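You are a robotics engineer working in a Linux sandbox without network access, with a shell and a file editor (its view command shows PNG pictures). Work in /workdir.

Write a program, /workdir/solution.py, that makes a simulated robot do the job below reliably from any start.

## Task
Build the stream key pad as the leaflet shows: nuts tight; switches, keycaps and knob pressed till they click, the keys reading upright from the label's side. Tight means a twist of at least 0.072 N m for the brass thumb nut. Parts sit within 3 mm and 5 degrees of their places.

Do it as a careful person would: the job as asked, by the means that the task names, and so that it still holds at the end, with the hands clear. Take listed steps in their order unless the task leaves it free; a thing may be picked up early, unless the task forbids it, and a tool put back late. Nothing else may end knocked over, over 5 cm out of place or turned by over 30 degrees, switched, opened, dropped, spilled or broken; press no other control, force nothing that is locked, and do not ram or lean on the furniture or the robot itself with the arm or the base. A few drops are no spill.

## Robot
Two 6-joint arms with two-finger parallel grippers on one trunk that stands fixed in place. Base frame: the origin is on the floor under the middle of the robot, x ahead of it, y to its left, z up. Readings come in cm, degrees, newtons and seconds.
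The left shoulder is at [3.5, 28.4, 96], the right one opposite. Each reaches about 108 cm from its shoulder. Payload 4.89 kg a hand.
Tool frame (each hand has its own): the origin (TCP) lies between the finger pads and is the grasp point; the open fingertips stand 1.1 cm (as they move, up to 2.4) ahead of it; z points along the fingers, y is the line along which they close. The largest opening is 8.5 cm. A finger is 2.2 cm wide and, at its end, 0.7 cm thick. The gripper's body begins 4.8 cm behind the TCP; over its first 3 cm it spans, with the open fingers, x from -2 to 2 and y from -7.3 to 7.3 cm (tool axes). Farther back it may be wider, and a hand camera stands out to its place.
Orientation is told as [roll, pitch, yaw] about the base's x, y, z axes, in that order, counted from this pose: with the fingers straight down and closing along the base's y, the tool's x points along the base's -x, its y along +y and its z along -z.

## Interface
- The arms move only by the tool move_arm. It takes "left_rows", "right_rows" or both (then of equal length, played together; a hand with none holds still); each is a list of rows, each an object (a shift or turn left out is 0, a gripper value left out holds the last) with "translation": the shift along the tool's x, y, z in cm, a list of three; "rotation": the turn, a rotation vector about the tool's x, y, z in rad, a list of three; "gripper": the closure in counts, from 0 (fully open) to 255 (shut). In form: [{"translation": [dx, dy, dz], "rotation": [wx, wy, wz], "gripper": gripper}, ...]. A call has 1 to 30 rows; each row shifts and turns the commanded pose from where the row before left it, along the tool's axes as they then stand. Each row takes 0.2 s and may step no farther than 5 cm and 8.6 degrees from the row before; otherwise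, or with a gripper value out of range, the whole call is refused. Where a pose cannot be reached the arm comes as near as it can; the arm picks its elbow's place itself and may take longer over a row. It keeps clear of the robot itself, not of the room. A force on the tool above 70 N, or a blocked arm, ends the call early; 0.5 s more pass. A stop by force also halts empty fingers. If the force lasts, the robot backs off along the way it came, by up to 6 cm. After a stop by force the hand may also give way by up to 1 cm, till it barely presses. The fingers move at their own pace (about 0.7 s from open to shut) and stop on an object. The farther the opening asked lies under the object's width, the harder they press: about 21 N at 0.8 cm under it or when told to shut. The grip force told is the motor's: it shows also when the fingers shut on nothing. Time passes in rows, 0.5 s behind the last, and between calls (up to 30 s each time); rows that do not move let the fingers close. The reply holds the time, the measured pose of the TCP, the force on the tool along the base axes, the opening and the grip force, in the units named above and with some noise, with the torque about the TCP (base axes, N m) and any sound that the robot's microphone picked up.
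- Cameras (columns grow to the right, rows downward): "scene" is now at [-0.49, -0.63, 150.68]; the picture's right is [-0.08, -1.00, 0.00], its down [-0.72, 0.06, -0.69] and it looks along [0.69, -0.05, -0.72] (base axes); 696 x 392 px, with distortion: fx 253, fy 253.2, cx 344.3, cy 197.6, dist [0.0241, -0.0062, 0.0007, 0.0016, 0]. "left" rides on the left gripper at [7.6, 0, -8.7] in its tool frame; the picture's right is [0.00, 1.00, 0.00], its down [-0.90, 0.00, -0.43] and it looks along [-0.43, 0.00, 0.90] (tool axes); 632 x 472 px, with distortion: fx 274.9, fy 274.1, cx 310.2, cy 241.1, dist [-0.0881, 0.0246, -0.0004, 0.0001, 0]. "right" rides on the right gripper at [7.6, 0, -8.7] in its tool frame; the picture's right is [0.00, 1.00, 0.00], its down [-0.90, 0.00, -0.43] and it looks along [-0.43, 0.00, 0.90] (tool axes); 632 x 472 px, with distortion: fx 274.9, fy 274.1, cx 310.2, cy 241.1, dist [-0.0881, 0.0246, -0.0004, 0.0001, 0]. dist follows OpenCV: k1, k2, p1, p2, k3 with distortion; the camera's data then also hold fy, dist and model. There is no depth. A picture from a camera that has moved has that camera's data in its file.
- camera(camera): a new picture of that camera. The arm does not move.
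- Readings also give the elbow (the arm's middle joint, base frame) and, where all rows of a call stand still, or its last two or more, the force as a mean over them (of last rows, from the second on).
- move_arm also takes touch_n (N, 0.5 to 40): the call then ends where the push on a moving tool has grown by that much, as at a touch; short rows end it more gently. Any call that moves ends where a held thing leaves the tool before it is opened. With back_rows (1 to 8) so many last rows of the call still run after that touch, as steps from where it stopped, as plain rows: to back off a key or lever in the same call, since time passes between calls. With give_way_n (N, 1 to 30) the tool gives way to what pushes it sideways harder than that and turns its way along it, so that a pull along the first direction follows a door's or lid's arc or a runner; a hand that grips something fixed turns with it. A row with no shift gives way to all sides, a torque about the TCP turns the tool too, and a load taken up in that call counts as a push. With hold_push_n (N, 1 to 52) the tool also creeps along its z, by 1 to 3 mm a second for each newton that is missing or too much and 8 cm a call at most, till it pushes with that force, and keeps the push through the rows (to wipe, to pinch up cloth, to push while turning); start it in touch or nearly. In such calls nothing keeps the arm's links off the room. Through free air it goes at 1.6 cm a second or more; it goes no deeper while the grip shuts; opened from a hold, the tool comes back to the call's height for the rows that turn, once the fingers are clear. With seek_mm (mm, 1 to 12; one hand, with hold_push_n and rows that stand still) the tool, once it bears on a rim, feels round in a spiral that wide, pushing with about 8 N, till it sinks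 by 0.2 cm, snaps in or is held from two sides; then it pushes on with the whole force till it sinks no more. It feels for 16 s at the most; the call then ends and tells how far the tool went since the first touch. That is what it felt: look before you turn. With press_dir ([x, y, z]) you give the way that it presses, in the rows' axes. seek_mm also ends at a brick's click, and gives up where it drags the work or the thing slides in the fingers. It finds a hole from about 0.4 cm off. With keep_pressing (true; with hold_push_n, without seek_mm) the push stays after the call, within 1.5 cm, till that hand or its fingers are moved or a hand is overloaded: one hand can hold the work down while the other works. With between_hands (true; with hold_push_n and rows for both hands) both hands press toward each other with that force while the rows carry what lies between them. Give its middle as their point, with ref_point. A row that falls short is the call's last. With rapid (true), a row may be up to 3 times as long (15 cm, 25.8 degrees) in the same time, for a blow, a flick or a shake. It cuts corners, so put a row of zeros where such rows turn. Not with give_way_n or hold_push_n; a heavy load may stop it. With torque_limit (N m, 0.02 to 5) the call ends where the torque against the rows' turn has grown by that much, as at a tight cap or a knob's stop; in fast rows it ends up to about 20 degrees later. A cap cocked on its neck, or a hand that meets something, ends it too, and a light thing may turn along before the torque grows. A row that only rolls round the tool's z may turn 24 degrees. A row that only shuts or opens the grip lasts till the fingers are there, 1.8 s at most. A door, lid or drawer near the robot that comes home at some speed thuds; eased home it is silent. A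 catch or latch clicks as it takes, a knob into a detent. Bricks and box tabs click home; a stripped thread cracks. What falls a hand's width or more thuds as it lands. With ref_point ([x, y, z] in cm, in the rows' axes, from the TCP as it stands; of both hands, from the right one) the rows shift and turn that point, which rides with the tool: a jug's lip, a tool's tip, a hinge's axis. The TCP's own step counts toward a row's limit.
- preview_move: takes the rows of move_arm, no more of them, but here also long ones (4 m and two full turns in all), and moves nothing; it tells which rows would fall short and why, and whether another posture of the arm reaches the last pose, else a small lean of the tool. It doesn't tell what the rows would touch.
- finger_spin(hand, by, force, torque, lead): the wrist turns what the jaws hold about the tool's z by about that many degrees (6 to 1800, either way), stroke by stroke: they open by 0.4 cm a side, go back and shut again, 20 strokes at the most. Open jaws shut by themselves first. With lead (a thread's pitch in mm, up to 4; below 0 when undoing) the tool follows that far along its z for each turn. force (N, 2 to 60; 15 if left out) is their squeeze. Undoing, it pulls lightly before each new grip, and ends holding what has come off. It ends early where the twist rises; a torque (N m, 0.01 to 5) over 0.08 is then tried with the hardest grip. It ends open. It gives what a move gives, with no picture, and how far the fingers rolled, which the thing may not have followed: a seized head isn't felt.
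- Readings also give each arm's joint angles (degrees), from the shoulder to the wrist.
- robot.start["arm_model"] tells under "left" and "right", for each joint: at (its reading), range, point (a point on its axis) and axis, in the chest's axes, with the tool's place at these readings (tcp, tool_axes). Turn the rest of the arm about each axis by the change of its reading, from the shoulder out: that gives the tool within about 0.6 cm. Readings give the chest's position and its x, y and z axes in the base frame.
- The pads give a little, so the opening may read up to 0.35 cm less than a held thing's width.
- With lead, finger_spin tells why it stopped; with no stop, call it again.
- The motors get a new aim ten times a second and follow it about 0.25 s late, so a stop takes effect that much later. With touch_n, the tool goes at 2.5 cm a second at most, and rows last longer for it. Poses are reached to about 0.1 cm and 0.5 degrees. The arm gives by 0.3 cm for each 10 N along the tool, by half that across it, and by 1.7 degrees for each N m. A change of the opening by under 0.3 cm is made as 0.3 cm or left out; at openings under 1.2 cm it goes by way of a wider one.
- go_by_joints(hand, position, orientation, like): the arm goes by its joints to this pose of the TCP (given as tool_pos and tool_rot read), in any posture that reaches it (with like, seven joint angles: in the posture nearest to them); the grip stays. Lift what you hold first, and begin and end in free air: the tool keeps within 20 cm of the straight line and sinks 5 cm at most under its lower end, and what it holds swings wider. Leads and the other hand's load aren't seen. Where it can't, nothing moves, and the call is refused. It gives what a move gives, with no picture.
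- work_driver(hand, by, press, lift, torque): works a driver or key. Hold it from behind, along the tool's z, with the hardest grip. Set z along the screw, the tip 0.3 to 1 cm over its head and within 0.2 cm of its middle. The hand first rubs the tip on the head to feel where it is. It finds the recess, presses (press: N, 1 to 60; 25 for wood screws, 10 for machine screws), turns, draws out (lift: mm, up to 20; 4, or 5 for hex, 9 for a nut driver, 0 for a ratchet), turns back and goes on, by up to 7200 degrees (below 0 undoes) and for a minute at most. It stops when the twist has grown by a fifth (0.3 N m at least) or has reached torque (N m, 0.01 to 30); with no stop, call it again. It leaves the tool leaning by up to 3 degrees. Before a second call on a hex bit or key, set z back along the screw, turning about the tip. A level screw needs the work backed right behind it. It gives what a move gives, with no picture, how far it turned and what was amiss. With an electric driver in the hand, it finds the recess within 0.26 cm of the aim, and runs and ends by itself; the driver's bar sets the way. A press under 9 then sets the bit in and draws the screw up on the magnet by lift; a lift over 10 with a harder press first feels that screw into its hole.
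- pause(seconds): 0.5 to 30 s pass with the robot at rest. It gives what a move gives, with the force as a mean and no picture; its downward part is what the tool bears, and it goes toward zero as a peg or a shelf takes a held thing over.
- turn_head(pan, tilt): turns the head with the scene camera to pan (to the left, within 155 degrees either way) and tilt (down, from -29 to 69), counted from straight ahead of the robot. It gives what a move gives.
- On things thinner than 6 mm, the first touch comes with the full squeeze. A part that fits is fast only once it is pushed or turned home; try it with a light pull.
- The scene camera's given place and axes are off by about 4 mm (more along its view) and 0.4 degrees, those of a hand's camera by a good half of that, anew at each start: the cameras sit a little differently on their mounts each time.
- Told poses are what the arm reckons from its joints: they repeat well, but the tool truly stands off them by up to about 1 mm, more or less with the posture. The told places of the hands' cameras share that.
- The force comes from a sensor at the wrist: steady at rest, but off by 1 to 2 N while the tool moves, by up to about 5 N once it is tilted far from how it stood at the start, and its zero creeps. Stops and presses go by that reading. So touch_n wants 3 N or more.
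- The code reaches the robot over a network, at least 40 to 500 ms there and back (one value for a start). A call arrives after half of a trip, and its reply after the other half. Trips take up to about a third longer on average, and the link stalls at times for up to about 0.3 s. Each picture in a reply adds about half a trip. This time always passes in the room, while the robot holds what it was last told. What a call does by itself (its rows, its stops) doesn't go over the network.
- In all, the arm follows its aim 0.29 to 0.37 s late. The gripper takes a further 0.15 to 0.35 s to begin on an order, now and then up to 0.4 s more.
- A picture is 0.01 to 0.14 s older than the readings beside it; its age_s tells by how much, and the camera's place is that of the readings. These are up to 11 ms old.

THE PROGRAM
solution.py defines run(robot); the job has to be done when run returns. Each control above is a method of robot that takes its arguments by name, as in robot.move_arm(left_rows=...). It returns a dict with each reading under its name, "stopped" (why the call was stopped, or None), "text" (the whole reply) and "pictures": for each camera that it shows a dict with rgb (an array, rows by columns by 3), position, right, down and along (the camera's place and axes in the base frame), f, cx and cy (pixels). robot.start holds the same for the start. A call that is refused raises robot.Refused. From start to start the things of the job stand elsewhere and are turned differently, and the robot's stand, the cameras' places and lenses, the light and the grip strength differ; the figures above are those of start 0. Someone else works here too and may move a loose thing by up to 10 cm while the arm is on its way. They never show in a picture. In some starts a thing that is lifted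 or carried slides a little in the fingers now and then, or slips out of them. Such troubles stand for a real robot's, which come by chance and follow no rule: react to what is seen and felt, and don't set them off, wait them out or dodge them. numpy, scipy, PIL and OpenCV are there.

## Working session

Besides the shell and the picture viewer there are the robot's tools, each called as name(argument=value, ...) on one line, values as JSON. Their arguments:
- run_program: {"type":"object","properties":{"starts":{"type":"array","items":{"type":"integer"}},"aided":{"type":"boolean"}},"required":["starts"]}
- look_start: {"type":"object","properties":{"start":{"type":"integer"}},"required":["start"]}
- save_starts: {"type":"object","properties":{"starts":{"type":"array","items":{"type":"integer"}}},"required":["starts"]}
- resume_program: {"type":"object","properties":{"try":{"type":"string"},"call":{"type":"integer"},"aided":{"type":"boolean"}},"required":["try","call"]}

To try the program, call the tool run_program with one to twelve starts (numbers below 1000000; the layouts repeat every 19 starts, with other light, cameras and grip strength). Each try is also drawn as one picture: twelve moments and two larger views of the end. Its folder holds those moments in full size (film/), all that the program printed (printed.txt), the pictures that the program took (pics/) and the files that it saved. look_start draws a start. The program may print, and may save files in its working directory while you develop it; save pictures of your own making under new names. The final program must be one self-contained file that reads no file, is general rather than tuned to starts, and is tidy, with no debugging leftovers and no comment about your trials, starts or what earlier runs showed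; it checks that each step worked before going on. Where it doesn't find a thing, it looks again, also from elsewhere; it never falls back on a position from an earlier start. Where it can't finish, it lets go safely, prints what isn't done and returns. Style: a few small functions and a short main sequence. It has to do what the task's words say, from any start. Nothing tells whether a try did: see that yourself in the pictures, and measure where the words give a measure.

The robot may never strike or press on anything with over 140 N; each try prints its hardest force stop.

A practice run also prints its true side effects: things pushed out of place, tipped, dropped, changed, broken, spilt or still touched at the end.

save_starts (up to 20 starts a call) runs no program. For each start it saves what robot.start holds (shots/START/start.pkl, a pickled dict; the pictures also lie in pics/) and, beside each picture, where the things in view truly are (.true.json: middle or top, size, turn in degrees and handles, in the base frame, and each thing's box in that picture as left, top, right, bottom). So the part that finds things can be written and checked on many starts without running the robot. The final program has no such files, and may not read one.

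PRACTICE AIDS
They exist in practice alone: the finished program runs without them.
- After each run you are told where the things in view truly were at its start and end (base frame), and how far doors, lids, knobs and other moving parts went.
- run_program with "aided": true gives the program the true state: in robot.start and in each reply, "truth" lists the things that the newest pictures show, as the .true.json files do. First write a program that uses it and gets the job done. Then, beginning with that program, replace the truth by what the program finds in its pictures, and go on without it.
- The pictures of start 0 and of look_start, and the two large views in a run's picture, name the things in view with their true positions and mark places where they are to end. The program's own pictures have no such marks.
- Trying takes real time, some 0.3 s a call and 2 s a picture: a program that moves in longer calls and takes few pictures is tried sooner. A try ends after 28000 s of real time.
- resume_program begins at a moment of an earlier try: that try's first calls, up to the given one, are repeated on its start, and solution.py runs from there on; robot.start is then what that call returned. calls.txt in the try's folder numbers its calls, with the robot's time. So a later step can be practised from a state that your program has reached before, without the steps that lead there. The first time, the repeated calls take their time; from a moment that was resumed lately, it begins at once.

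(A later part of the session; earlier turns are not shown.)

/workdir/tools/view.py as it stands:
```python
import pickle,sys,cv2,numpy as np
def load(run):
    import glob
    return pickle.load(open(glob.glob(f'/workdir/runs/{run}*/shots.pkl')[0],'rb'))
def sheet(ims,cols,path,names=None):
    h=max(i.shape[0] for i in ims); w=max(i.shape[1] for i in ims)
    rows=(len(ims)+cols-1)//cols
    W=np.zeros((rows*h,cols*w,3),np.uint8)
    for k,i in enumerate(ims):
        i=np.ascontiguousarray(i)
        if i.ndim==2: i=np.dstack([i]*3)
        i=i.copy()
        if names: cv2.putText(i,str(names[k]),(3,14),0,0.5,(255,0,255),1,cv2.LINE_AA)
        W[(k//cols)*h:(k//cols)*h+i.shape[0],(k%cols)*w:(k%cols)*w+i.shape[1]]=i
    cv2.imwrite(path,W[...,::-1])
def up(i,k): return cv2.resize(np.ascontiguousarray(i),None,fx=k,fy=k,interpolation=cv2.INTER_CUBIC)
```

```bash
cd /workdir && ls -la . src tools scratch runs && cat src/a_head.py src/b_models.py
```

```text
.:
total 60
drwxr-xr-x  9 agent agent  4096 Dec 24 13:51 .
drwxr-xr-x 22 root  root   4096 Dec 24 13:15 ..
drwxr-xr-x  2 agent agent  4096 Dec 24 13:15 pics
drwxr-xr-x  8 agent agent  4096 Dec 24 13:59 runs
drwxr-xr-x  2 agent agent  4096 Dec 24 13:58 scratch
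drwxr-xr-x 21 agent agent  4096 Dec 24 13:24 shots
-rw-r--r--  1 agent agent 23484 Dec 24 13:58 solution.py
drwxr-xr-x  2 agent agent  4096 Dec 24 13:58 src
drwxr-xr-x  3 agent agent  4096 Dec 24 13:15 start0
drwxr-xr-x  2 agent agent  4096 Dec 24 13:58 tools

runs:
total 32
drwxr-xr-x 8 agent agent 4096 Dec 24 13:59 .
drwxr-xr-x 9 agent agent 4096 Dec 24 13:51 ..
drwxr-xr-x 4 agent agent 4096 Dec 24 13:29 002_start0
drwxr-xr-x 4 agent agent 4096 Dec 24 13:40 003_start0
drwxr-xr-x 4 agent agent 4096 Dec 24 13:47 004_start0
drwxr-xr-x 4 agent agent 4096 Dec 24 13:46 004_start15
drwxr-xr-x 4 agent agent 4096 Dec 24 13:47 004_start2
drwxr-xr-x 4 agent agent 4096 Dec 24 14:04 005_start0

scratch:
total 6372
drwxr-xr-x 2 agent agent    4096 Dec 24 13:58 .
drwxr-xr-x 9 agent agent    4096 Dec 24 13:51 ..
-rw-r--r-- 1 agent agent  840517 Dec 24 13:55 a.png
-rw-r--r-- 1 agent agent 3816756 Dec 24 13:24 all_scene.png
-rw-r--r-- 1 agent agent  947276 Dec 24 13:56 b.png
-rw-r--r-- 1 agent agent     176 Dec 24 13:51 dL0.npy
-rw-r--r-- 1 agent agent     176 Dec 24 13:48 dR0.npy
-rw-r--r-- 1 agent agent    1531 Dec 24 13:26 ex1.py
-rw-r--r-- 1 agent agent    2063 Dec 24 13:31 ex2.py
-rw-r--r-- 1 agent agent    2137 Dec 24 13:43 ex3.py
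-rw-r--r-- 1 agent agent    2332 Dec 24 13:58 ex4.py
-rw-r--r-- 1 agent agent    5520 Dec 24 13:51 fit0.py
-rw-r--r-- 1 agent agent  847711 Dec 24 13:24 leaf0.png
-rw-r--r-- 1 agent agent     625 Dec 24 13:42 t1.py
-rw-r--r-- 1 agent agent    1089 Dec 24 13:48 t2.py
-rw-r--r-- 1 agent agent    2235 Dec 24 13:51 t3.py
-rw-r--r-- 1 agent agent    2966 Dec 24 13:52 t4.py
-rw-r--r-- 1 agent agent    1209 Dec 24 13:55 t5.py
-rw-r--r-- 1 agent agent    2758 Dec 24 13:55 t6.py

src:
total 36
drwxr-xr-x 2 agent agent 4096 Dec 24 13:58 .
drwxr-xr-x 9 agent agent 4096 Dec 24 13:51 ..
-rw-r--r-- 1 agent agent 2130 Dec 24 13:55 a_head.py
-rw-r--r-- 1 agent agent 2392 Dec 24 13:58 b_models.py
-rw-r--r-- 1 agent agent 9062 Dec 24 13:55 c_vision.py
-rw-r--r-- 1 agent agent 4819 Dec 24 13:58 e_hand.py

tools:
total 36
drwxr-xr-x 2 agent agent 4096 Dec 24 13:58 .
drwxr-xr-x 9 agent agent 4096 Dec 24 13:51 ..
-rw-r--r-- 1 agent agent 4658 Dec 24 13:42 ba.py
-rw-r--r-- 1 agent agent 1826 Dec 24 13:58 dev.py
-rw-r--r-- 1 agent agent 2499 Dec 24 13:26 exlib.py
-rwxr-xr-x 1 agent agent  435 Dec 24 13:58 mk.sh
-rw-r--r-- 1 agent agent 2653 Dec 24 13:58 trace.py
-rw-r--r-- 1 agent agent  755 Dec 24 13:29 view.py
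"""Builds the stream key pad: base, foam, circuit board, plate, nuts, switches, keycaps, knob.

Lengths are in cm and angles in degrees. A pose is a 4 x 4 matrix; a part's origin is the middle of its
underside, with x to the right and y to the back as one sees the finished pad from the label's side.
"""
from collections import namedtuple

import cv2
import numpy as np
from scipy.optimize import least_squares
from scipy.spatial.distance import cdist
from scipy.spatial.transform import Rotation


class Failed(Exception):
    """A step did not work."""


# ---------------------------------------------------------------- geometry

def pose(at=(0, 0, 0), yaw=0.0, pitch=0.0, roll=0.0):
    T = np.eye(4)
    T[:3, :3] = Rotation.from_euler('xyz', [roll, pitch, yaw], degrees=True).as_matrix()
    T[:3, 3] = at
    return T


def twist(d):
    """The pose that shifts by d[:3] and turns by the rotation vector d[3:] (rad)."""
    T = pose(d[:3])
    T[:3, :3] = Rotation.from_rotvec(d[3:6]).as_matrix()
    return T


def untwist(T):
    return np.r_[T[:3, 3], Rotation.from_matrix(T[:3, :3]).as_rotvec()]


def apply(T, points):
    return np.asarray(points, float) @ T[:3, :3].T + T[:3, 3]


def wrap(angle, period=360):
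    return (angle + period / 2) % period - period / 2


def yaw_of(T):
    return np.degrees(np.arctan2(T[1, 0], T[0, 0]))


def tilt_of(T):
    return np.degrees(np.arccos(np.clip(T[2, 2], -1, 1)))


def rectangle(length, width, z, x=0.0):
    return np.array([[x + a * length / 2, b * width / 2, z] for a, b in ((1, 1), (-1, 1), (-1, -1), (1, -1))])


def circle(diameter, z, x=0.0):
    a = np.linspace(0, 2 * np.pi, 24, endpoint=False)
    return np.c_[x + diameter / 2 * np.cos(a), diameter / 2 * np.sin(a), np.full(24, z)]


def block(length, width, z0, z1, x=0.0):
    return np.r_[rectangle(length, width, z0, x), rectangle(length, width, z1, x)]


def drum(diameter, z0, z1, x=0.0):
    return np.r_[circle(diameter, z0, x), circle(diameter, z1, x)]


def taper(*levels):
    return np.concatenate([rectangle(width, width, z) for width, z in levels])


inv, norm = np.linalg.inv, np.linalg.norm


# ---------------------------------------------------------------- the kit and the hand

Shape = namedtuple('Shape', 'solids rims', defaults=[()])  # convex solids, and loops drawn on top faces
STUDS, KEYS, SHAFT = (-7.4, 7.4), {'red': -4.6, 'blue': -2.1, 'yellow': 0.4}, 4.1
BASE_TOP, STUD_TOP = 1.2, 3.0


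def stud_holes(diameter, z):
    return [circle(diameter, z, x) for x in STUDS]


SHAPES = {
    'base': Shape([np.r_[block(17.15, 5.3, 0.35, 1.1), block(16.9, 5.55, 0.35, 1.1), block(16.9, 5.3, 0.35, BASE_TOP)]]
                  + [drum(0.46, BASE_TOP, STUD_TOP, x) for x in STUDS]),
    'foam': Shape([block(16.8, 4.76, 0, 0.4)], stud_holes(0.63, 0.4)),
    'circuit board': Shape([block(16.8, 4.8, 0, 0.16), block(1.2, 1.2, 0.16, 0.76, SHAFT), drum(0.6, 0.76, 1.85, SHAFT)],
                           stud_holes(0.65, 0.16)),
    'plate': Shape([block(16.8, 4.8, 0, 0.5)], stud_holes(0.59, 0.5) + [circle(1.8, 0.5, SHAFT)]
                   + [rectangle(1.41, 1.41, 0.5, x) for x in KEYS.values()]),
    'nut': Shape([np.r_[drum(1.81, 0.4, 1.13), drum(1.69, 0.34, 1.19)], drum(1.25, 0, 0.34)]),
    'switch': Shape([taper((1.48, 0.56), (1.36, 0.98), (1.16, 1.13)), taper((0.32, 1.13), (0.32, 1.5)),
                     taper((1.13, 0), (1.36, 0.13), (1.36, 0.5)), taper((1.55, 0.5), (1.55, 0.56))]),
    'keycap': Shape([taper((1.76, 0), (1.54, 0.87), (1.44, 0.93))]),
    'knob': Shape([np.r_[drum(2.15, 0, 1.42), circle(1.98, 1.59)]]),
}

DOWN = pose(pitch=180)
MOUNT = np.array([[0, -0.9028, -0.4301, 7.562], [1, 0, 0, 0], [0, -0.4301, 0.9028, -8.717], [0, 0, 0, 1]])


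def fingertip(opening):
    """How far the fingertips stand ahead of the TCP."""
    return np.sqrt(5.715 ** 2 - (opening / 2 - 0.55) ** 2) - 3.305


def hand_solids(opening):
    """Pads, links and body of a gripper, in its tool frame."""
    y, z = opening / 2, fingertip(opening)
    pad = [(1.1, y, z), (1.1, y + 0.75, z), (1.1, y, z - 3.8), (1.1, y + 1.4, z - 2.6), (1.1, y + 1.4, z - 3.8)]
    link = [(1.95, y + 0.2, z - 4.3), (1.95, y + 0.9, z - 3.5), (1.4, y + 3.1, z - 4.5), (1.4, y + 3.6, z - 5.5),
            (1.95, 0.5, -8.0), (1.0, 5.0 + y / 2, -7.5)]
    solids = [np.array([(a * px, side * py, pz) for px, py, pz in part for a in (1, -1)])
              for part in (pad, link) for side in (1, -1)]
    return solids + [np.r_[block(4.0, 4.0, -8.0, -5.2), block(6.5, 7.5, -8.0, -7.0)]]
```

```bash
cd /workdir && cat src/c_vision.py src/e_hand.py
```

```text
# ---------------------------------------------------------------- pictures and model fitting

class View:
    """A picture of a hand's camera. `hidden` marks what the hand, or what it holds, covers."""

    def __init__(self, picture, opening, mount_error):
        self.rgb = picture['rgb'].astype(np.float32)
        self.focal = np.array([picture['f'], picture['fy']])
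        self.centre = np.array([picture['cx'], picture['cy']])
        self.dist = np.array(picture['dist'], float)
        self.told = pose(picture['position'])
        self.told[:3, :3] = Rotation.from_matrix(np.c_[picture['right'], picture['down'], picture['along']]).as_matrix()
        self.tool = self.told @ inv(MOUNT)
        self.pose = self.told @ mount_error
        self.hidden = np.zeros(self.rgb.shape[:2], np.uint8)
        self.hide(hand_solids(opening), self.tool)

    def project(self, points):
        c = (np.asarray(points, float) - self.pose[:3, 3]) @ self.pose[:3, :3]
        x, y = np.moveaxis(c[..., :2] / np.maximum(c[..., 2:], 0.3), -1, 0)
        r = np.minimum(x * x + y * y, 3.0)
        k1, k2, p1, p2 = self.dist[:4]
        k = 1 + r * (k1 + r * k2)
        bent = [x * k + 2 * p1 * x * y + p2 * (r + 2 * x * x), y * k + p1 * (r + 2 * y * y) + 2 * p2 * x * y]
        return np.stack(bent, -1) * self.focal + self.centre

    def rays(self, pixels):
        """Unit directions in the camera's own axes."""
        flat = (np.reshape(pixels, (-1, 1, 2)) - self.centre) / self.focal
        d = np.c_[cv2.undistortPoints(flat, np.eye(3), self.dist)[:, 0], np.ones(len(flat))]
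        return d / norm(d, axis=1)[:, None]

    def on_level(self, pixels, z):
        d = self.rays(pixels) @ self.pose[:3, :3].T
        return self.pose[:3, 3] + d * (z - self.pose[2, 3]) / np.minimum(d[:, 2:], -1e-3)

    def sample(self, pixels, image=None):
        u, v = np.moveaxis(pixels.astype(np.float32), -1, 0)
        return cv2.remap(self.rgb if image is None else image, u, v, cv2.INTER_CUBIC, borderMode=cv2.BORDER_REPLICATE)

    def shows(self, pixels):
        size = np.array(self.hidden.shape[::-1])
        at = np.clip(pixels, 0, size - 1).astype(int)
        return ((pixels > 4) & (pixels < size - 5)).all(-1) & (self.hidden[at[..., 1], at[..., 0]] == 0)

    def hide(self, solids, T):
        for solid in solids:
            hull = cv2.convexHull(self.project(apply(T, solid)).round().astype(np.int32))
            cv2.fillConvexPoly(self.hidden, hull, 1)
            cv2.polylines(self.hidden, [hull], True, 1, 7)


def outline(shape, T, view):
    """Points along the edges of a shape that the view should show, and the edges' directions (part's frame)."""
    def flat(points):
        c = apply(inv(view.pose) @ T, points)
        return c[:, :2] / np.maximum(c[:, 2:], 0.3) * view.focal

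    hulls = [s[cv2.convexHull(flat(s).astype(np.float32), returnPoints=False).ravel()] for s in shape.solids]
    points, directions = [], []
    for k, loop in enumerate(hulls + list(shape.rims)):
        sides = np.roll(loop, -1, 0) - loop
        length = norm(flat(loop + sides) - flat(loop), axis=1)
        ends = np.r_[0, np.cumsum(length)]
        along = np.arange(1, ends[-1], max(2, ends[-1] / 300))
        i = np.searchsorted(ends, along) - 1
        p = loop[i] + ((along - ends[i]) / length[i])[:, None] * sides[i]
        keep = (length[i] < 8) | (np.minimum(along - ends[i], ends[i + 1] - along) > 1.5)
        for m, hull in enumerate(hulls):
            if m != k and (m > 0 or k < len(hulls)):
                corners = flat(hull)
                d = np.roll(corners, -1, 0) - corners
                out = np.c_[d[:, 1], -d[:, 0]] / (norm(d, axis=1)[:, None] + 1e-9)
                keep &= ((flat(p)[:, None] - corners) * out).sum(2).max(1) > (0.2 if m < k else -0.2)
        points.append(p[keep])
        directions.append(sides[i][keep] / norm(sides[i][keep], axis=1)[:, None])
    return np.concatenate(points), np.concatenate(directions)


def find_edges(shape, T, view, reach):
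    """For each outline point in view: the nearest clear edge in the picture, its normal and its weight."""
    points, directions = outline(shape, T, view)
    seen = view.shows(view.project(apply(T, points)))
    points, directions = points[seen], directions[seen]
    if not len(points):
        return points, np.zeros((0, 2)), np.zeros((0, 2)), np.zeros(0)
    pixels = view.project(apply(T, points))
    along = view.project(apply(T, points + 0.01 * directions)) - pixels
    along /= norm(along, axis=1)[:, None] + 1e-12
    normal = along[:, ::-1] * [1, -1]
    steps = np.arange(-reach - 1, reach + 1.01, 0.5)
    line = pixels[:, None] + steps[:, None] * normal[:, None]
    colour = sum(view.sample(line + a * along[:, None]) for a in (-1, 0, 1)) / 3
    slope = norm(colour[:, 2:] - colour[:, :-2], axis=2)
    before, here, after, steps = slope[:, :-2], slope[:, 1:-1], slope[:, 2:], steps[2:-2]
    score = (here >= before) * (here > after) * np.sqrt(here) * np.exp(-(steps / reach) ** 2)
    best = np.arange(len(points)), score.argmax(1)
    shift = steps[best[1]] + 0.25 * np.clip((before - after) / np.minimum(before + after - 2 * here, -1e-6), -1, 1)[best]
    weight = (score[best] > 0) * np.clip((here[best] - 4) / 12, 0, 1)
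    return points, pixels + shift[:, None] * normal, normal, weight


FREE = (0.5, 0.5, 0.5, 0.2, 0.2, 0.2)
LEVEL = (1, 1, 0.3, 1e-5, 1e-5, 0.2)
PLANAR = (1, 1, 1e-4, 1e-5, 1e-5, 0.2)


def fit(shape, T, views, slack, reaches=(6, 4, 3, 2, 1.5)):
    """Moves a pose, within `slack` (cm and rad, part's axes), onto the pictures' edges.

    Returns it with the share of the outline that lies on an edge."""
    first, stiffness, share = T, 1 / np.square(slack), 0.0
    for reach in reaches:
        edges = [(view, *find_edges(shape, T, view, reach)) for view in views]
        weight = np.concatenate([e[4] for e in edges])
        if len(weight) < 12:
            return T, 0.0

        def misses(at):
            return np.concatenate([((v.project(apply(at, p)) - found) * n).sum(1) for v, p, found, n, _ in edges])

        miss = misses(T)
        J = np.stack([misses(T @ twist(d)) - miss for d in 1e-4 * np.eye(6)], 1) / 1e-4
        step, drift = np.zeros(6), untwist(inv(first) @ T)
        for width in (reach, reach / 2, reach / 3, reach / 4):
            w = weight / (1 + ((miss + J @ step) / width) ** 2)
            step = -np.linalg.solve((J.T * w) @ J + np.diag(stiffness), (J.T * w) @ miss + stiffness * drift)
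        T = T @ twist(step)
        share = np.mean((np.abs(miss + J @ step) < 0.7) * weight)
    return T, share


def level_grid(T, half_x, half_y, step):
    """Points in the x-y plane of a pose, as a picture seen from above with x to the right."""
    x, y = np.meshgrid(np.arange(-half_x, half_x + 1e-6, step), np.arange(half_y, -half_y - 1e-6, -step))
    return apply(T, np.stack([x, y, 0 * x], -1))


def landmarks(view, middle):
    """Small features around a place: where they seem to lie, their rays and their looks."""
    grid = level_grid(pose(middle), 15, 15, 0.06)
    pixels = view.project(grid)
    grey = cv2.cvtColor(view.sample(pixels).clip(0, 255).astype(np.uint8), cv2.COLOR_RGB2GRAY)
    mask = cv2.erode(view.shows(pixels).astype(np.uint8), np.ones((15, 15)))
    sift = cv2.SIFT_create(600, contrastThreshold=0.015, enable_precise_upscale=True)
    spots = [cv2.KeyPoint(*k.pt, k.size, 0, 0, k.octave) for k in sift.detect(grey, mask) if k.size < 12]
    spots, looks = sift.compute(grey, list({k.pt: k for k in spots}.values()))
    if not spots:
        raise Failed('the camera shows nothing to calibrate on')
    places = grid[0, 0] + np.array([(k.pt[0], -k.pt[1], 0) for k in spots]) * 0.06
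    return places, view.rays(view.project(places)), looks


def solve_mount(views, middle):
    """How the camera sits off its told place, from features that several views share."""
    marks, pairs = [landmarks(view, middle) for view in views], []
    for i, (places, rays, looks) in enumerate(marks):
        for j, (other_places, other_rays, other_looks) in enumerate(marks[:i]):
            unlike = cdist(looks, other_looks) + 1e3 * (cdist(places, other_places) > 1.5)
            pairs += [(i, j, rays[a], other_rays[b]) for a, b in enumerate(unlike.argmin(1))
                      if unlike[a, b] < 200 and unlike[:, b].argmin() == a]
    if len(pairs) < 40:
        raise Failed('too few features to calibrate the camera')
    i, j, a, b = map(np.array, zip(*pairs))
    spread = np.array([0.25] * 3 + [0.005] * 3)

    def misses(error):
        cameras = np.array([view.told @ twist(error) for view in views])
        one, two = (np.einsum('nij,nj->ni', cameras[k, :3, :3], d) for k, d in ((i, a), (j, b)))
        across = np.cross(cameras[i, :3, 3] - cameras[j, :3, 3], two)
        return np.r_[(one * across).sum(1) / norm(across, axis=1) / 0.0015, error / spread]

    error = np.zeros(6)
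    for scale in (8, 3, 1):
        error = least_squares(misses, error, loss='cauchy', f_scale=scale, x_scale=spread).x
    return twist(error)


# ---------------------------------------------------------------- moving a hand

def downward(at, yaw=0.0, lean=0.0):
    """A tool pose with the camera looking towards `yaw`; a positive lean swings the fingers that way."""
    return pose(at, yaw, -lean) @ DOWN


def raised(T, height):
    return pose((0, 0, height)) @ T


def backed(T, distance):
    return T @ pose((0, 0, -distance))


def swing_and_yaw(T):
    """Splits a tool's orientation into the lean of its fingers (a rotation vector) and a turn about the vertical."""
    axis = np.cross([0, 0, -1], T[:3, 2])
    swing = axis * np.arctan2(norm(axis), -T[2, 2]) / (norm(axis) + 1e-12)
    return swing, yaw_of(twist(np.r_[0, 0, 0, -swing]) @ T @ DOWN)


class Hand:
    """One arm. Its poses are told in the frame in which its own calibrated camera sees the table."""

    def __init__(self, robot, side):
        self.robot, self.side, self.reply = robot, side, robot.start
        self.inward = 1 if side == 'right' else -1
        self.shoulder = np.array([6.0, -42.0 * self.inward, 96.0])
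        self.mount_error, self.offset = np.eye(4), np.zeros(3)

    def reading(self, name):
        return self.reply[f'{self.side}_{name}']

    @property
    def pose(self):
        roll, pitch, yaw = self.reading('tool_rot')
        return pose(self.offset + self.reading('tool_pos'), yaw, pitch, roll) @ DOWN

    @property
    def opening(self):
        return self.reading('gripper_width')

    def posture(self, T):
        """For a tool pose: the arm's heading, its spare reach, the last joint's angle and the wrist's height."""
        wrist = T[:3, 3] - 24.2 * T[:3, 2] - self.shoulder
        heading = np.arctan2(wrist[1], wrist[0]) - self.inward * np.arcsin(min(1, 13.4 / norm(wrist[:2])))
        ahead = np.array([np.cos(heading), np.sin(heading), 0])
        link = np.cross(T[:3, 2], [-ahead[1], ahead[0], 0])
        link /= norm(link)
        end = wrist - 10 * link
        roll = np.degrees(np.arctan2(link @ T[:3, 1], -link @ T[:3, 0]))
        return np.degrees(heading), 81.7 - np.hypot(end @ ahead, end[2]), roll, min(end[2], wrist[2]) + self.shoulder[2]

    def reaches(self, T, spare=0.7):
        _, slack, roll, height = self.posture(T)
        return slack > spare and abs(roll) < 166 and height > 80.5

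    def path(self, start, end, step):
        """Poses from start to end; the hand turns the way round that its last joint allows."""
        ends = []
        for T in (start, end):
            swing, yaw = swing_and_yaw(T)
            heading = self.posture(T)[0]
            ends.append(np.r_[T[:3, 3], swing, heading + wrap(yaw - heading)])
        d = ends[1] - ends[0]
        count = int(max(norm(d[:3]) / step, np.hypot(np.degrees(norm(d[3:6])), d[6]) / 7.6)) + 1
        return [twist(a) @ downward((0, 0, 0), a[6]) for a in np.linspace(*ends, count + 1)[1:]]

    def call(self, name, **arguments):
        self.reply = getattr(self.robot, name)(**arguments)
        return self.reply

    def rows(self, rows, **options):
        return self.call('move_arm', **{f'{self.side}_rows': rows}, **options)

    def move(self, *targets, step=4.8, opening=None, **options):
        """Goes through the targets. Returns True if a touch ended the move."""
        poses = [self.pose]
        for target in targets:
            poses += self.path(poses[-1], target, step)
        steps = [untwist(inv(a) @ b) for a, b in zip(poses, poses[1:])]
        rows = [{'translation': d[:3].tolist(), 'rotation': d[3:].tolist()} for d in steps] + [{}]
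        if opening is not None:
            rows[0]['gripper'] = counts(opening)
        for chunk in np.array_split(rows, (len(rows) + 29) // 30):
            if self.rows(list(chunk), **options)['stopped']:
                if 'touch_n' in options:
                    return True
                raise Failed(f"the {self.side} arm stopped: {self.reply['stopped']}")
        if norm(self.pose[:3, 3] - targets[-1][:3, 3]) > 1.0:
            raise Failed(f'the {self.side} arm fell short')
        return False

    def settle_at(self, T):
        """Takes out the arm's small error by short steps, which it follows closely."""
        for _ in range(4):
            error = untwist(inv(self.pose) @ T)
            if norm(error[:2]) < 0.02 and norm(error[3:]) < 0.003 and abs(error[2]) < 0.1:
                break
            self.move(backed(T, 0.15), T)

    def set_opening(self, opening):
        self.rows([{'gripper': counts(opening)}])

    def look(self):
        picture = self.robot.camera(camera=self.side)['pictures'][self.side]
        view = View(picture, self.opening, self.mount_error)
        self.offset = view.tool[:3, 3] - self.reading('tool_pos')
        return view


def counts(opening):
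    return int(np.clip(round(255 * (1 - opening / 8.5)), 0, 255))
```

```bash
cd /workdir && cat tools/mk.sh tools/trace.py tools/dev.py scratch/ex4.py
```

```text
#!/bin/bash
# usage: mk.sh experiment.py  -> solution.py with tracing
cd /workdir
cat src/[a-y]_*.py $1 tools/trace.py > solution.py
python3 - <<'P'
import numpy as np
s=open('/workdir/solution.py').read()
s=s.replace('DLVAL',str(np.load('/workdir/scratch/dL0.npy').round(5).tolist())).replace('DRVAL',str(np.load('/workdir/scratch/dR0.npy').round(5).tolist()))
open('/workdir/solution.py','w').write(s)
P
python3 -c "import solution"


# ---- development tracing (not part of the final program)
import pickle as _pk, time as _tm
_LOG, _SHOTS = [], []
def log(*a):
    _LOG.append(' '.join(f'{x:.2f}' if isinstance(x, (float, np.floating)) else str(np.round(x, 2).tolist()) if isinstance(x, np.ndarray) else str(x) for x in a))
def sh(T):
    return f'{np.round(T[:3,3],2).tolist()} y{yaw_of(T):.1f} t{tilt_of(T):.1f}'
_N = [0]
class _Robot:
    def __init__(s, r): s._r = r; s.start = r.start; s.Refused = r.Refused
    def __getattr__(s, n):
        def f(**k):
            r = getattr(s._r, n)(**k); _N[0] += 1
            if n == 'camera':
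                _LOG.append(f'  #{_N[0]} shot {len(_SHOTS)}')
                return r
            h = k.get('hand') or ('left' if 'left_rows' in k else 'right')
            known = ('clock', 'left_', 'right_', 'chest', 'head pan', 'left joints', 'right joints')
            extra = ' / '.join(l for l in r['text'].split('\n') if not l.startswith(known))
            o = {a: b for a, b in k.items() if not a.endswith('rows') and a != 'hand'}
            if 'clock' in r:
                _LOG.append(f"  #{_N[0]} {r['clock']} {h[0]} {'' if n == 'move_arm' else n}{o or ''} {r[h+'_tool_pos']} {r[h+'_tool_rot']} F{r[h+'_contact_force']} Tz{r[h+'_wrist_torque'][2]} w{r[h+'_gripper_width']} {r[h+'_finger_force']} {extra}".replace(', ', ','))
            return r
        return f
_look = Hand.look
def _traced_look(self):
    pic = {}
    cam = self.robot.camera
    def grab(**k):
        r = cam(**k); pic.update(r['pictures'][self.side]); pic['truth'] = r.get('truth'); return r
    self.robot.__dict__['camera'] = grab
    try: v = _look(self)
    finally: del self.robot.__dict__['camera']
    v.index = len(_SHOTS)
    _SHOTS.append(dict(pic={k: x for k, x in pic.items() if k != 'rgb'}, call=_N[0], side=self.side, opening=self.opening, err=self.mount_error.copy(), fits=[],
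                       png=cv2.imencode('.png', pic['rgb'])[1].tobytes()))
    return v
Hand.look = _traced_look
_fit = fit
def fit(shape, T, views, *a, **k):
    T1, q = _fit(shape, T, views, *a, **k)
    name = [n for n, s in SHAPES.items() if s is shape]
    for v in views:
        if hasattr(v, 'index'): _SHOTS[v.index]['fits'].append((name[0] if name else tuple(shape), T1, q))
    return T1, q
_run = run
def run(robot):
    t = _tm.time()
    try: _run(_Robot(robot))
    except Exception:
        import traceback; _LOG.append(traceback.format_exc()); print(traceback.format_exc()[-600:])
    finally:
        _LOG.append(f'real {_tm.time() - t:.0f}')
        open('log.txt', 'w').write('\n'.join(_LOG) + '\n'); _pk.dump(_SHOTS, open('shots.pkl', 'wb'))
import sys,glob,json,time; sys.path.insert(0,'/workdir/tools')
from view import *
for _f in sorted(glob.glob('/workdir/src/*.py')): exec(compile(open(_f).read(),_f,'exec'))
np.set_printoptions(precision=3,suppress=True,linewidth=170)
def draw(view, items, k=5, h=None, mask=False):
    uv=np.concatenate([view.project(apply(T,outline(s,T,view)[0])) for s,T in items])
    ok=view.shows(uv); H,W=view.rgb.shape[:2]
    if h=='all': lo=np.array([0,0]); hi=np.array([W,H])
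    elif h: c=uv.mean(0).astype(int); lo=np.clip(c-h,0,[W-10,H-10]); hi=np.maximum(c+h,lo+10)
    else: lo=np.clip(uv.min(0).astype(int)-10,0,[W-10,H-10]); hi=np.maximum(uv.max(0).astype(int)+10,lo+10)
    rgb=view.rgb.astype(np.uint8).copy()
    if mask: rgb[(view.hidden-cv2.erode(view.hidden,np.ones((3,3))))>0]=(255,0,255)
    im=up(rgb[lo[1]:hi[1],lo[0]:hi[0]],k)
    for u in (uv[ok]-lo+0.5)*k-0.5: cv2.circle(im,tuple(np.round(u).astype(int)),1 if k>2 else 0,(0,255,255),-1)
    return im[::-1,::-1]
def show(T): return f'{T[:3,3]} yaw {yaw_of(T):.2f} tilt {tilt_of(T):.2f}'
def views(run):
    out=[]
    for s in load(run):
        p=dict(s['pic']); p['rgb']=cv2.imdecode(np.frombuffer(s['png'],np.uint8),1)
        v=View(p,s['opening'],s['err']); v.info=s; v.pic=p
        v.fits=[(SHAPES[n] if isinstance(n,str) else Shape(*n),T,q) for n,T,q in s['fits']]; out.append(v)
    return out
def shot(v,k=1,box=None,fits=True,last=None):
    rgb=v.rgb.astype(np.uint8); x0,y0,x1,y1=box or (0,0,632,472); im=up(rgb[y0:y1,x0:x1],k) if k!=1 else rgb[y0:y1,x0:x1].copy()
    for s,T,q in (v.fits[-last:] if last else v.fits) if fits else []:
        uv=v.project(apply(T,outline(s,T,v)[0])); uv=uv[v.shows(uv)]
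        for u in (uv-[x0,y0]+0.5)*k-0.5: cv2.circle(im,tuple(np.round(u).astype(int)),1 if k>2 else 0,(0,255,255),-1)
    return im[::-1,::-1]

DL, DR = DLVAL, DRVAL
def truth(robot, name, k=0):
    t = [t for t in robot.start['truth'] if t['name'] == name][k]
    return pose((*t['centre'][:2], t['foot_top_z'][0]), t['yaw'])
def near(hand, T, yaw):
    h = hand.posture(downward(T[:3, 3]))[0]
    return min((yaw, yaw + 180), key=lambda a: abs(wrap(a - h)))
def run(robot):
    L, R = Hand(robot, 'left'), Hand(robot, 'right')
    L.mount_error, R.mount_error = twist(np.array(DL)), twist(np.array(DR))
    R.move(downward((55, -35, 95)))
    B = truth(robot, 'stream pad base')
    vs = []
    for yaw in (-77, -17):
        L.move(downward(B[:3, 3] + [0, 0, 9], yaw)); vs.append(L.look())
    B, q = fit(SHAPES['base'], B, vs, LEVEL); log('base', sh(B), q)
    z = BASE_TOP
    for kind, name, below, th, under in (('foam', 'pink foam sheet', 0.1, 0.4, 0.3), ('circuit board', 'green circuit board', 0.25, 0.16, 0.8), ('plate', 'silver switch plate', 0.0, 0.5, 0.8)):
        T = truth(robot, name)
        L.move(downward(T[:3, 3] + [0, 0, 7], -90), opening=6.2); v = L.look()
        T, q = fit(SHAPES[kind], T, [v], LEVEL); log(kind, sh(T), q)
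        G = T @ downward((0, 0, fingertip(4.8) - below))
        L.move(G, step=2); L.settle_at(G)
        L.set_opening(4.8 - under); L.rows([{}])
        H = inv(L.pose) @ T
        L.move(raised(G, 4), step=2)
        L.move(B @ pose((0, 7, 7)) @ inv(H)); v = L.look()
        P, q = fit(SHAPES[kind], v.tool @ H, [v], FREE); log('held', untwist(inv(H) @ inv(v.tool) @ P) * [1, 1, 1, 57, 57, 57], q); H = inv(v.tool) @ P
        v.hide(SHAPES[kind].solids, P)
        if kind == 'foam':
            B1, q = fit(SHAPES['base'], B, [v], PLANAR); log('base', sh(B1), q)
        G = B @ pose((0, 0, STUD_TOP + 0.5)) @ inv(H)
        L.move(raised(G, 1.5), G); L.settle_at(G); v = L.look()
        P, q = fit(SHAPES[kind], v.tool @ H, [v], FREE); log('held', untwist(inv(B) @ P) * [1, 1, 1, 57, 57, 57], q)
        L.move(B @ pose((0, 0, z - 0.2)) @ inv(H), step=0.3, touch_n=3)
        log('down', untwist(inv(B) @ L.pose @ H) * [1, 1, 1, 57, 57, 57], z); L.look()
        L.set_opening(6.2)
        L.move(raised(L.pose, 5), step=2); v = L.look()
        P, q = fit(SHAPES[kind], B @ pose((0, 0, z)), [v], FREE); log('lies', untwist(inv(B) @ P) * [1, 1, 1, 57, 57, 57], q)
        z += th
    L.move(downward((55, 35, 92)))
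```

View /workdir/runs/005_start0/film.png

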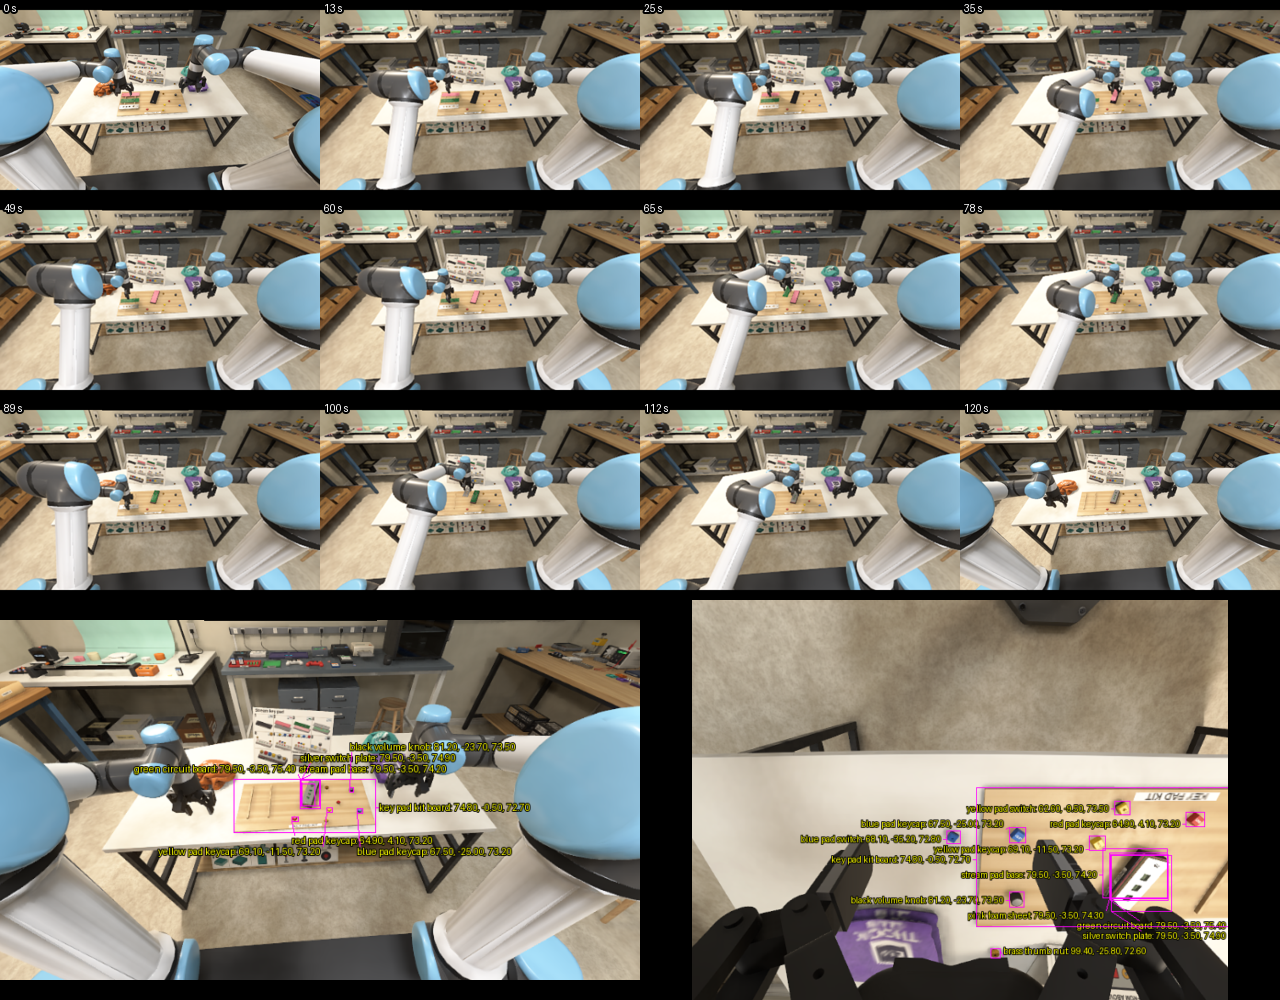

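```bash
cd /workdir && cat tools/view.py; tail -32 runs/005_start0/log.txt; tail -5 runs/005_start0/calls.txt; python3 -c "
import json,glob
f=glob.glob('shots/0/pics/*scene*.true.json')[0]
d=json.load(open(f))
for t in (d if isinstance(d,list) else d['things']): print({k:v for k,v in t.items() if k not in ('box',)})
"
```

```text
import pickle,sys,cv2,numpy as np
def load(run):
    import glob
    return pickle.load(open(glob.glob(f'/workdir/runs/{run}*/shots.pkl')[0],'rb'))
def sheet(ims,cols,path,names=None):
    h=max(i.shape[0] for i in ims); w=max(i.shape[1] for i in ims)
    rows=(len(ims)+cols-1)//cols
    W=np.zeros((rows*h,cols*w,3),np.uint8)
    for k,i in enumerate(ims):
        i=np.ascontiguousarray(i)
        if i.ndim==2: i=np.dstack([i]*3)
        i=i.copy()
        if names: cv2.putText(i,str(names[k]),(3,14),0,0.5,(255,0,255),1,cv2.LINE_AA)
        W[(k//cols)*h:(k//cols)*h+i.shape[0],(k%cols)*w:(k%cols)*w+i.shape[1]]=i
    cv2.imwrite(path,W[...,::-1])
def up(i,k): return cv2.resize(np.ascontiguousarray(i),None,fx=k,fy=k,interpolation=cv2.INTER_CUBIC)
  #51 shot 11
lies [-0.0, -0.01, 1.75, 0.02, 0.27, 0.21] 0.95
  #52 83.6 l  [68.18,20.13,80.44] [0.3,-0.4,-89.9] F[0.0,-0.3,0.2] Tz0.0 w6.2 0.1 
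  #53 shot 12
plate [68.23, 19.86, 73.52] y-89.7 t0.0 0.98
  #54 85.8 l  [68.2,19.91,75.69] [-0.2,0.2,-89.8] F[-0.6,0.2,0.5] Tz0.01 w6.2 0.1 
  #55 87.4 l  [68.19,19.93,75.6] [-0.2,0.2,-89.8] F[-0.3,-0.1,0.5] Tz0.01 w6.2 0.1 
  #56 89.0 l  [68.18,19.92,75.61] [0.2,-0.4,-89.8] F[-0.2,0.2,0.6] Tz0.01 w6.2 0.2 
  #57 90.6 l  [68.23,19.94,75.56] [-0.2,0.3,-89.7] F[-0.1,-0.1,1.0] Tz0.0 w6.2 0.1 
  #58 92.1 l  [68.2,19.95,75.65] [0.3,-0.2,-89.7] F[0.0,0.1,0.3] Tz-0.01 w6.2 0.1 
  #59 94.5 l  [68.21,19.95,75.65] [0.3,-0.2,-89.7] F[0.1,-0.7,1.2] Tz0.0 w4.8 21.2 
  #60 95.6 l  [68.2,19.95,75.65] [0.3,-0.2,-89.7] F[0.3,0.4,0.5] Tz0.01 w4.8 20.5 
  #61 97.1 l  [68.21,19.93,79.51] [-0.3,0.3,-89.7] F[-0.1,0.0,-1.0] Tz-0.01 w4.8 20.0 
  #62 100.2 l  [81.5,3.17,81.97] [0.2,-0.2,-16.5] F[-0.5,0.2,-1.0] Tz0.0 w4.8 21.2 
  #63 shot 13
held [-0.01, 0.01, 0.01, -0.08, 0.06, 0.05] 0.97
  #64 102.5 l  [79.52,-3.57,78.38] [0.5,-0.6,-16.5] F[0.2,0.1,-0.6] Tz0.0 w4.8 20.5 
  #65 104.0 l  [79.51,-3.58,78.34] [0.4,0.0,-17.0] F[-0.2,0.0,-0.8] Tz-0.01 w4.8 21.3 
  #66 105.6 l  [79.49,-3.58,78.31] [0.5,-0.5,-16.5] F[-0.2,-0.1,-0.8] Tz-0.01 w4.8 20.9 
  #67 107.1 l  [79.39,-3.56,78.39] [0.4,0.0,-16.5] F[-0.2,-0.4,-0.9] Tz-0.01 w4.8 20.7 
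  #68 108.7 l  [79.56,-3.57,78.3] [0.1,-0.6,-16.9] F[0.1,-0.1,-0.7] Tz0.0 w4.8 20.6 
  #69 shot 14
held [0.06, 0.01, 3.41, -0.15, -0.26, -0.22] 0.99
  #70 111.8 l {'touch_n': 3} [79.52,-3.6,76.76] [0.3,-0.2,-16.8] F[-0.7,-0.4,0.7] Tz-0.01 w4.8 20.5 stopped in row 8 (left hand): the force on the tool changed by as much as was asked; the commanded pose now lies on the row's line,as far along as the tool got
down [0.03, -0.02, 1.86, -0.08, 0.06, -0.13] 1.76
  #71 shot 15
  #72 113.8 l  [79.54,-3.6,76.76] [0.3,-0.2,-16.9] F[-0.3,-0.1,0.6] Tz0.0 w6.28 0.0 
  #73 115.6 l  [79.57,-3.58,81.77] [0.3,-0.2,-16.9] F[-0.3,0.3,-0.3] Tz-0.01 w6.28 0.1 
  #74 shot 16
lies [0.05, 0.02, 1.95, -0.11, 0.4, -0.22] 0.95
  #75 119.3 l  [54.83,34.97,91.97] [0.0,-0.2,0.0] F[-0.3,-0.1,0.0] Tz0.0 w6.28 0.0 
real 290
71 112.1 s camera
72 113.8 s move_arm
73 115.6 s move_arm
74 115.9 s camera
75 119.3 s move_arm
{'name': 'stream pad base', 'centre': [79.5, -3.5, 74.2], 'size': [17.2, 5.6, 3.0], 'yaw': -17.0, 'tilt': 0, 'foot_top_z': [72.7, 75.7]}
{'name': 'pink foam sheet', 'centre': [84.2, 20.1, 73.7], 'size': [16.8, 4.8, 0.4], 'yaw': -90.0, 'tilt': 0, 'foot_top_z': [73.5, 73.9]}
{'name': 'green circuit board', 'centre': [76.2, 20.0, 74.4], 'size': [16.8, 4.8, 1.9], 'yaw': -90.0, 'tilt': 0, 'foot_top_z': [73.5, 75.4]}
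{'name': 'silver switch plate', 'centre': [68.2, 20.0, 73.7], 'size': [16.8, 4.8, 0.5], 'yaw': -90.0, 'tilt': 0, 'foot_top_z': [73.5, 74.0]}
{'name': 'brass thumb nut', 'centre': [83.4, -11.8, 73.3], 'size': [1.9, 1.8, 1.2], 'yaw': -76.0, 'tilt': 0, 'foot_top_z': [72.7, 73.9]}
{'name': 'brass thumb nut', 'centre': [99.4, -25.8, 72.6], 'size': [1.9, 1.8, 1.2], 'yaw': -15.0, 'tilt': 0, 'foot_top_z': [72.0, 73.2]}
{'name': 'red pad switch', 'centre': [73.2, -16.2, 73.5], 'size': [1.6, 1.6, 1.5], 'yaw': 133.0, 'tilt': 0, 'foot_top_z': [72.7, 74.2]}
{'name': 'red pad keycap', 'centre': [64.9, 4.1, 73.2], 'size': [1.8, 1.8, 1.0], 'yaw': 56.0, 'tilt': 0, 'foot_top_z': [72.7, 73.6]}
{'name': 'blue pad switch', 'centre': [68.1, -35.2, 72.8], 'size': [1.6, 1.6, 1.5], 'yaw': 147.0, 'tilt': 0, 'foot_top_z': [72.0, 73.5]}
{'name': 'blue pad keycap', 'centre': [67.5, -25.0, 73.2], 'size': [1.8, 1.8, 1.0], 'yaw': 54.0, 'tilt': 0, 'foot_top_z': [72.7, 73.6]}
{'name': 'yellow pad switch', 'centre': [62.6, -9.5, 73.5], 'size': [1.6, 1.6, 1.5], 'yaw': 128.0, 'tilt': 0, 'foot_top_z': [72.7, 74.2]}
{'name': 'yellow pad keycap', 'centre': [69.1, -11.5, 73.2], 'size': [1.8, 1.8, 1.0], 'yaw': 38.0, 'tilt': 0, 'foot_top_z': [72.7, 73.6]}
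{'name': 'black volume knob', 'centre': [81.2, -23.7, 73.5], 'size': [2.2, 2.2, 1.6], 'yaw': -9.0, 'tilt': 0, 'foot_top_z': [72.7, 74.3]}
{'name': 'key pad kit board', 'centre': [74.8, -0.5, 72.7], 'size': [60.0, 30.0, 1.5], 'yaw': -90.0, 'tilt': 0, 'foot_top_z': [72.0, 73.5]}
```

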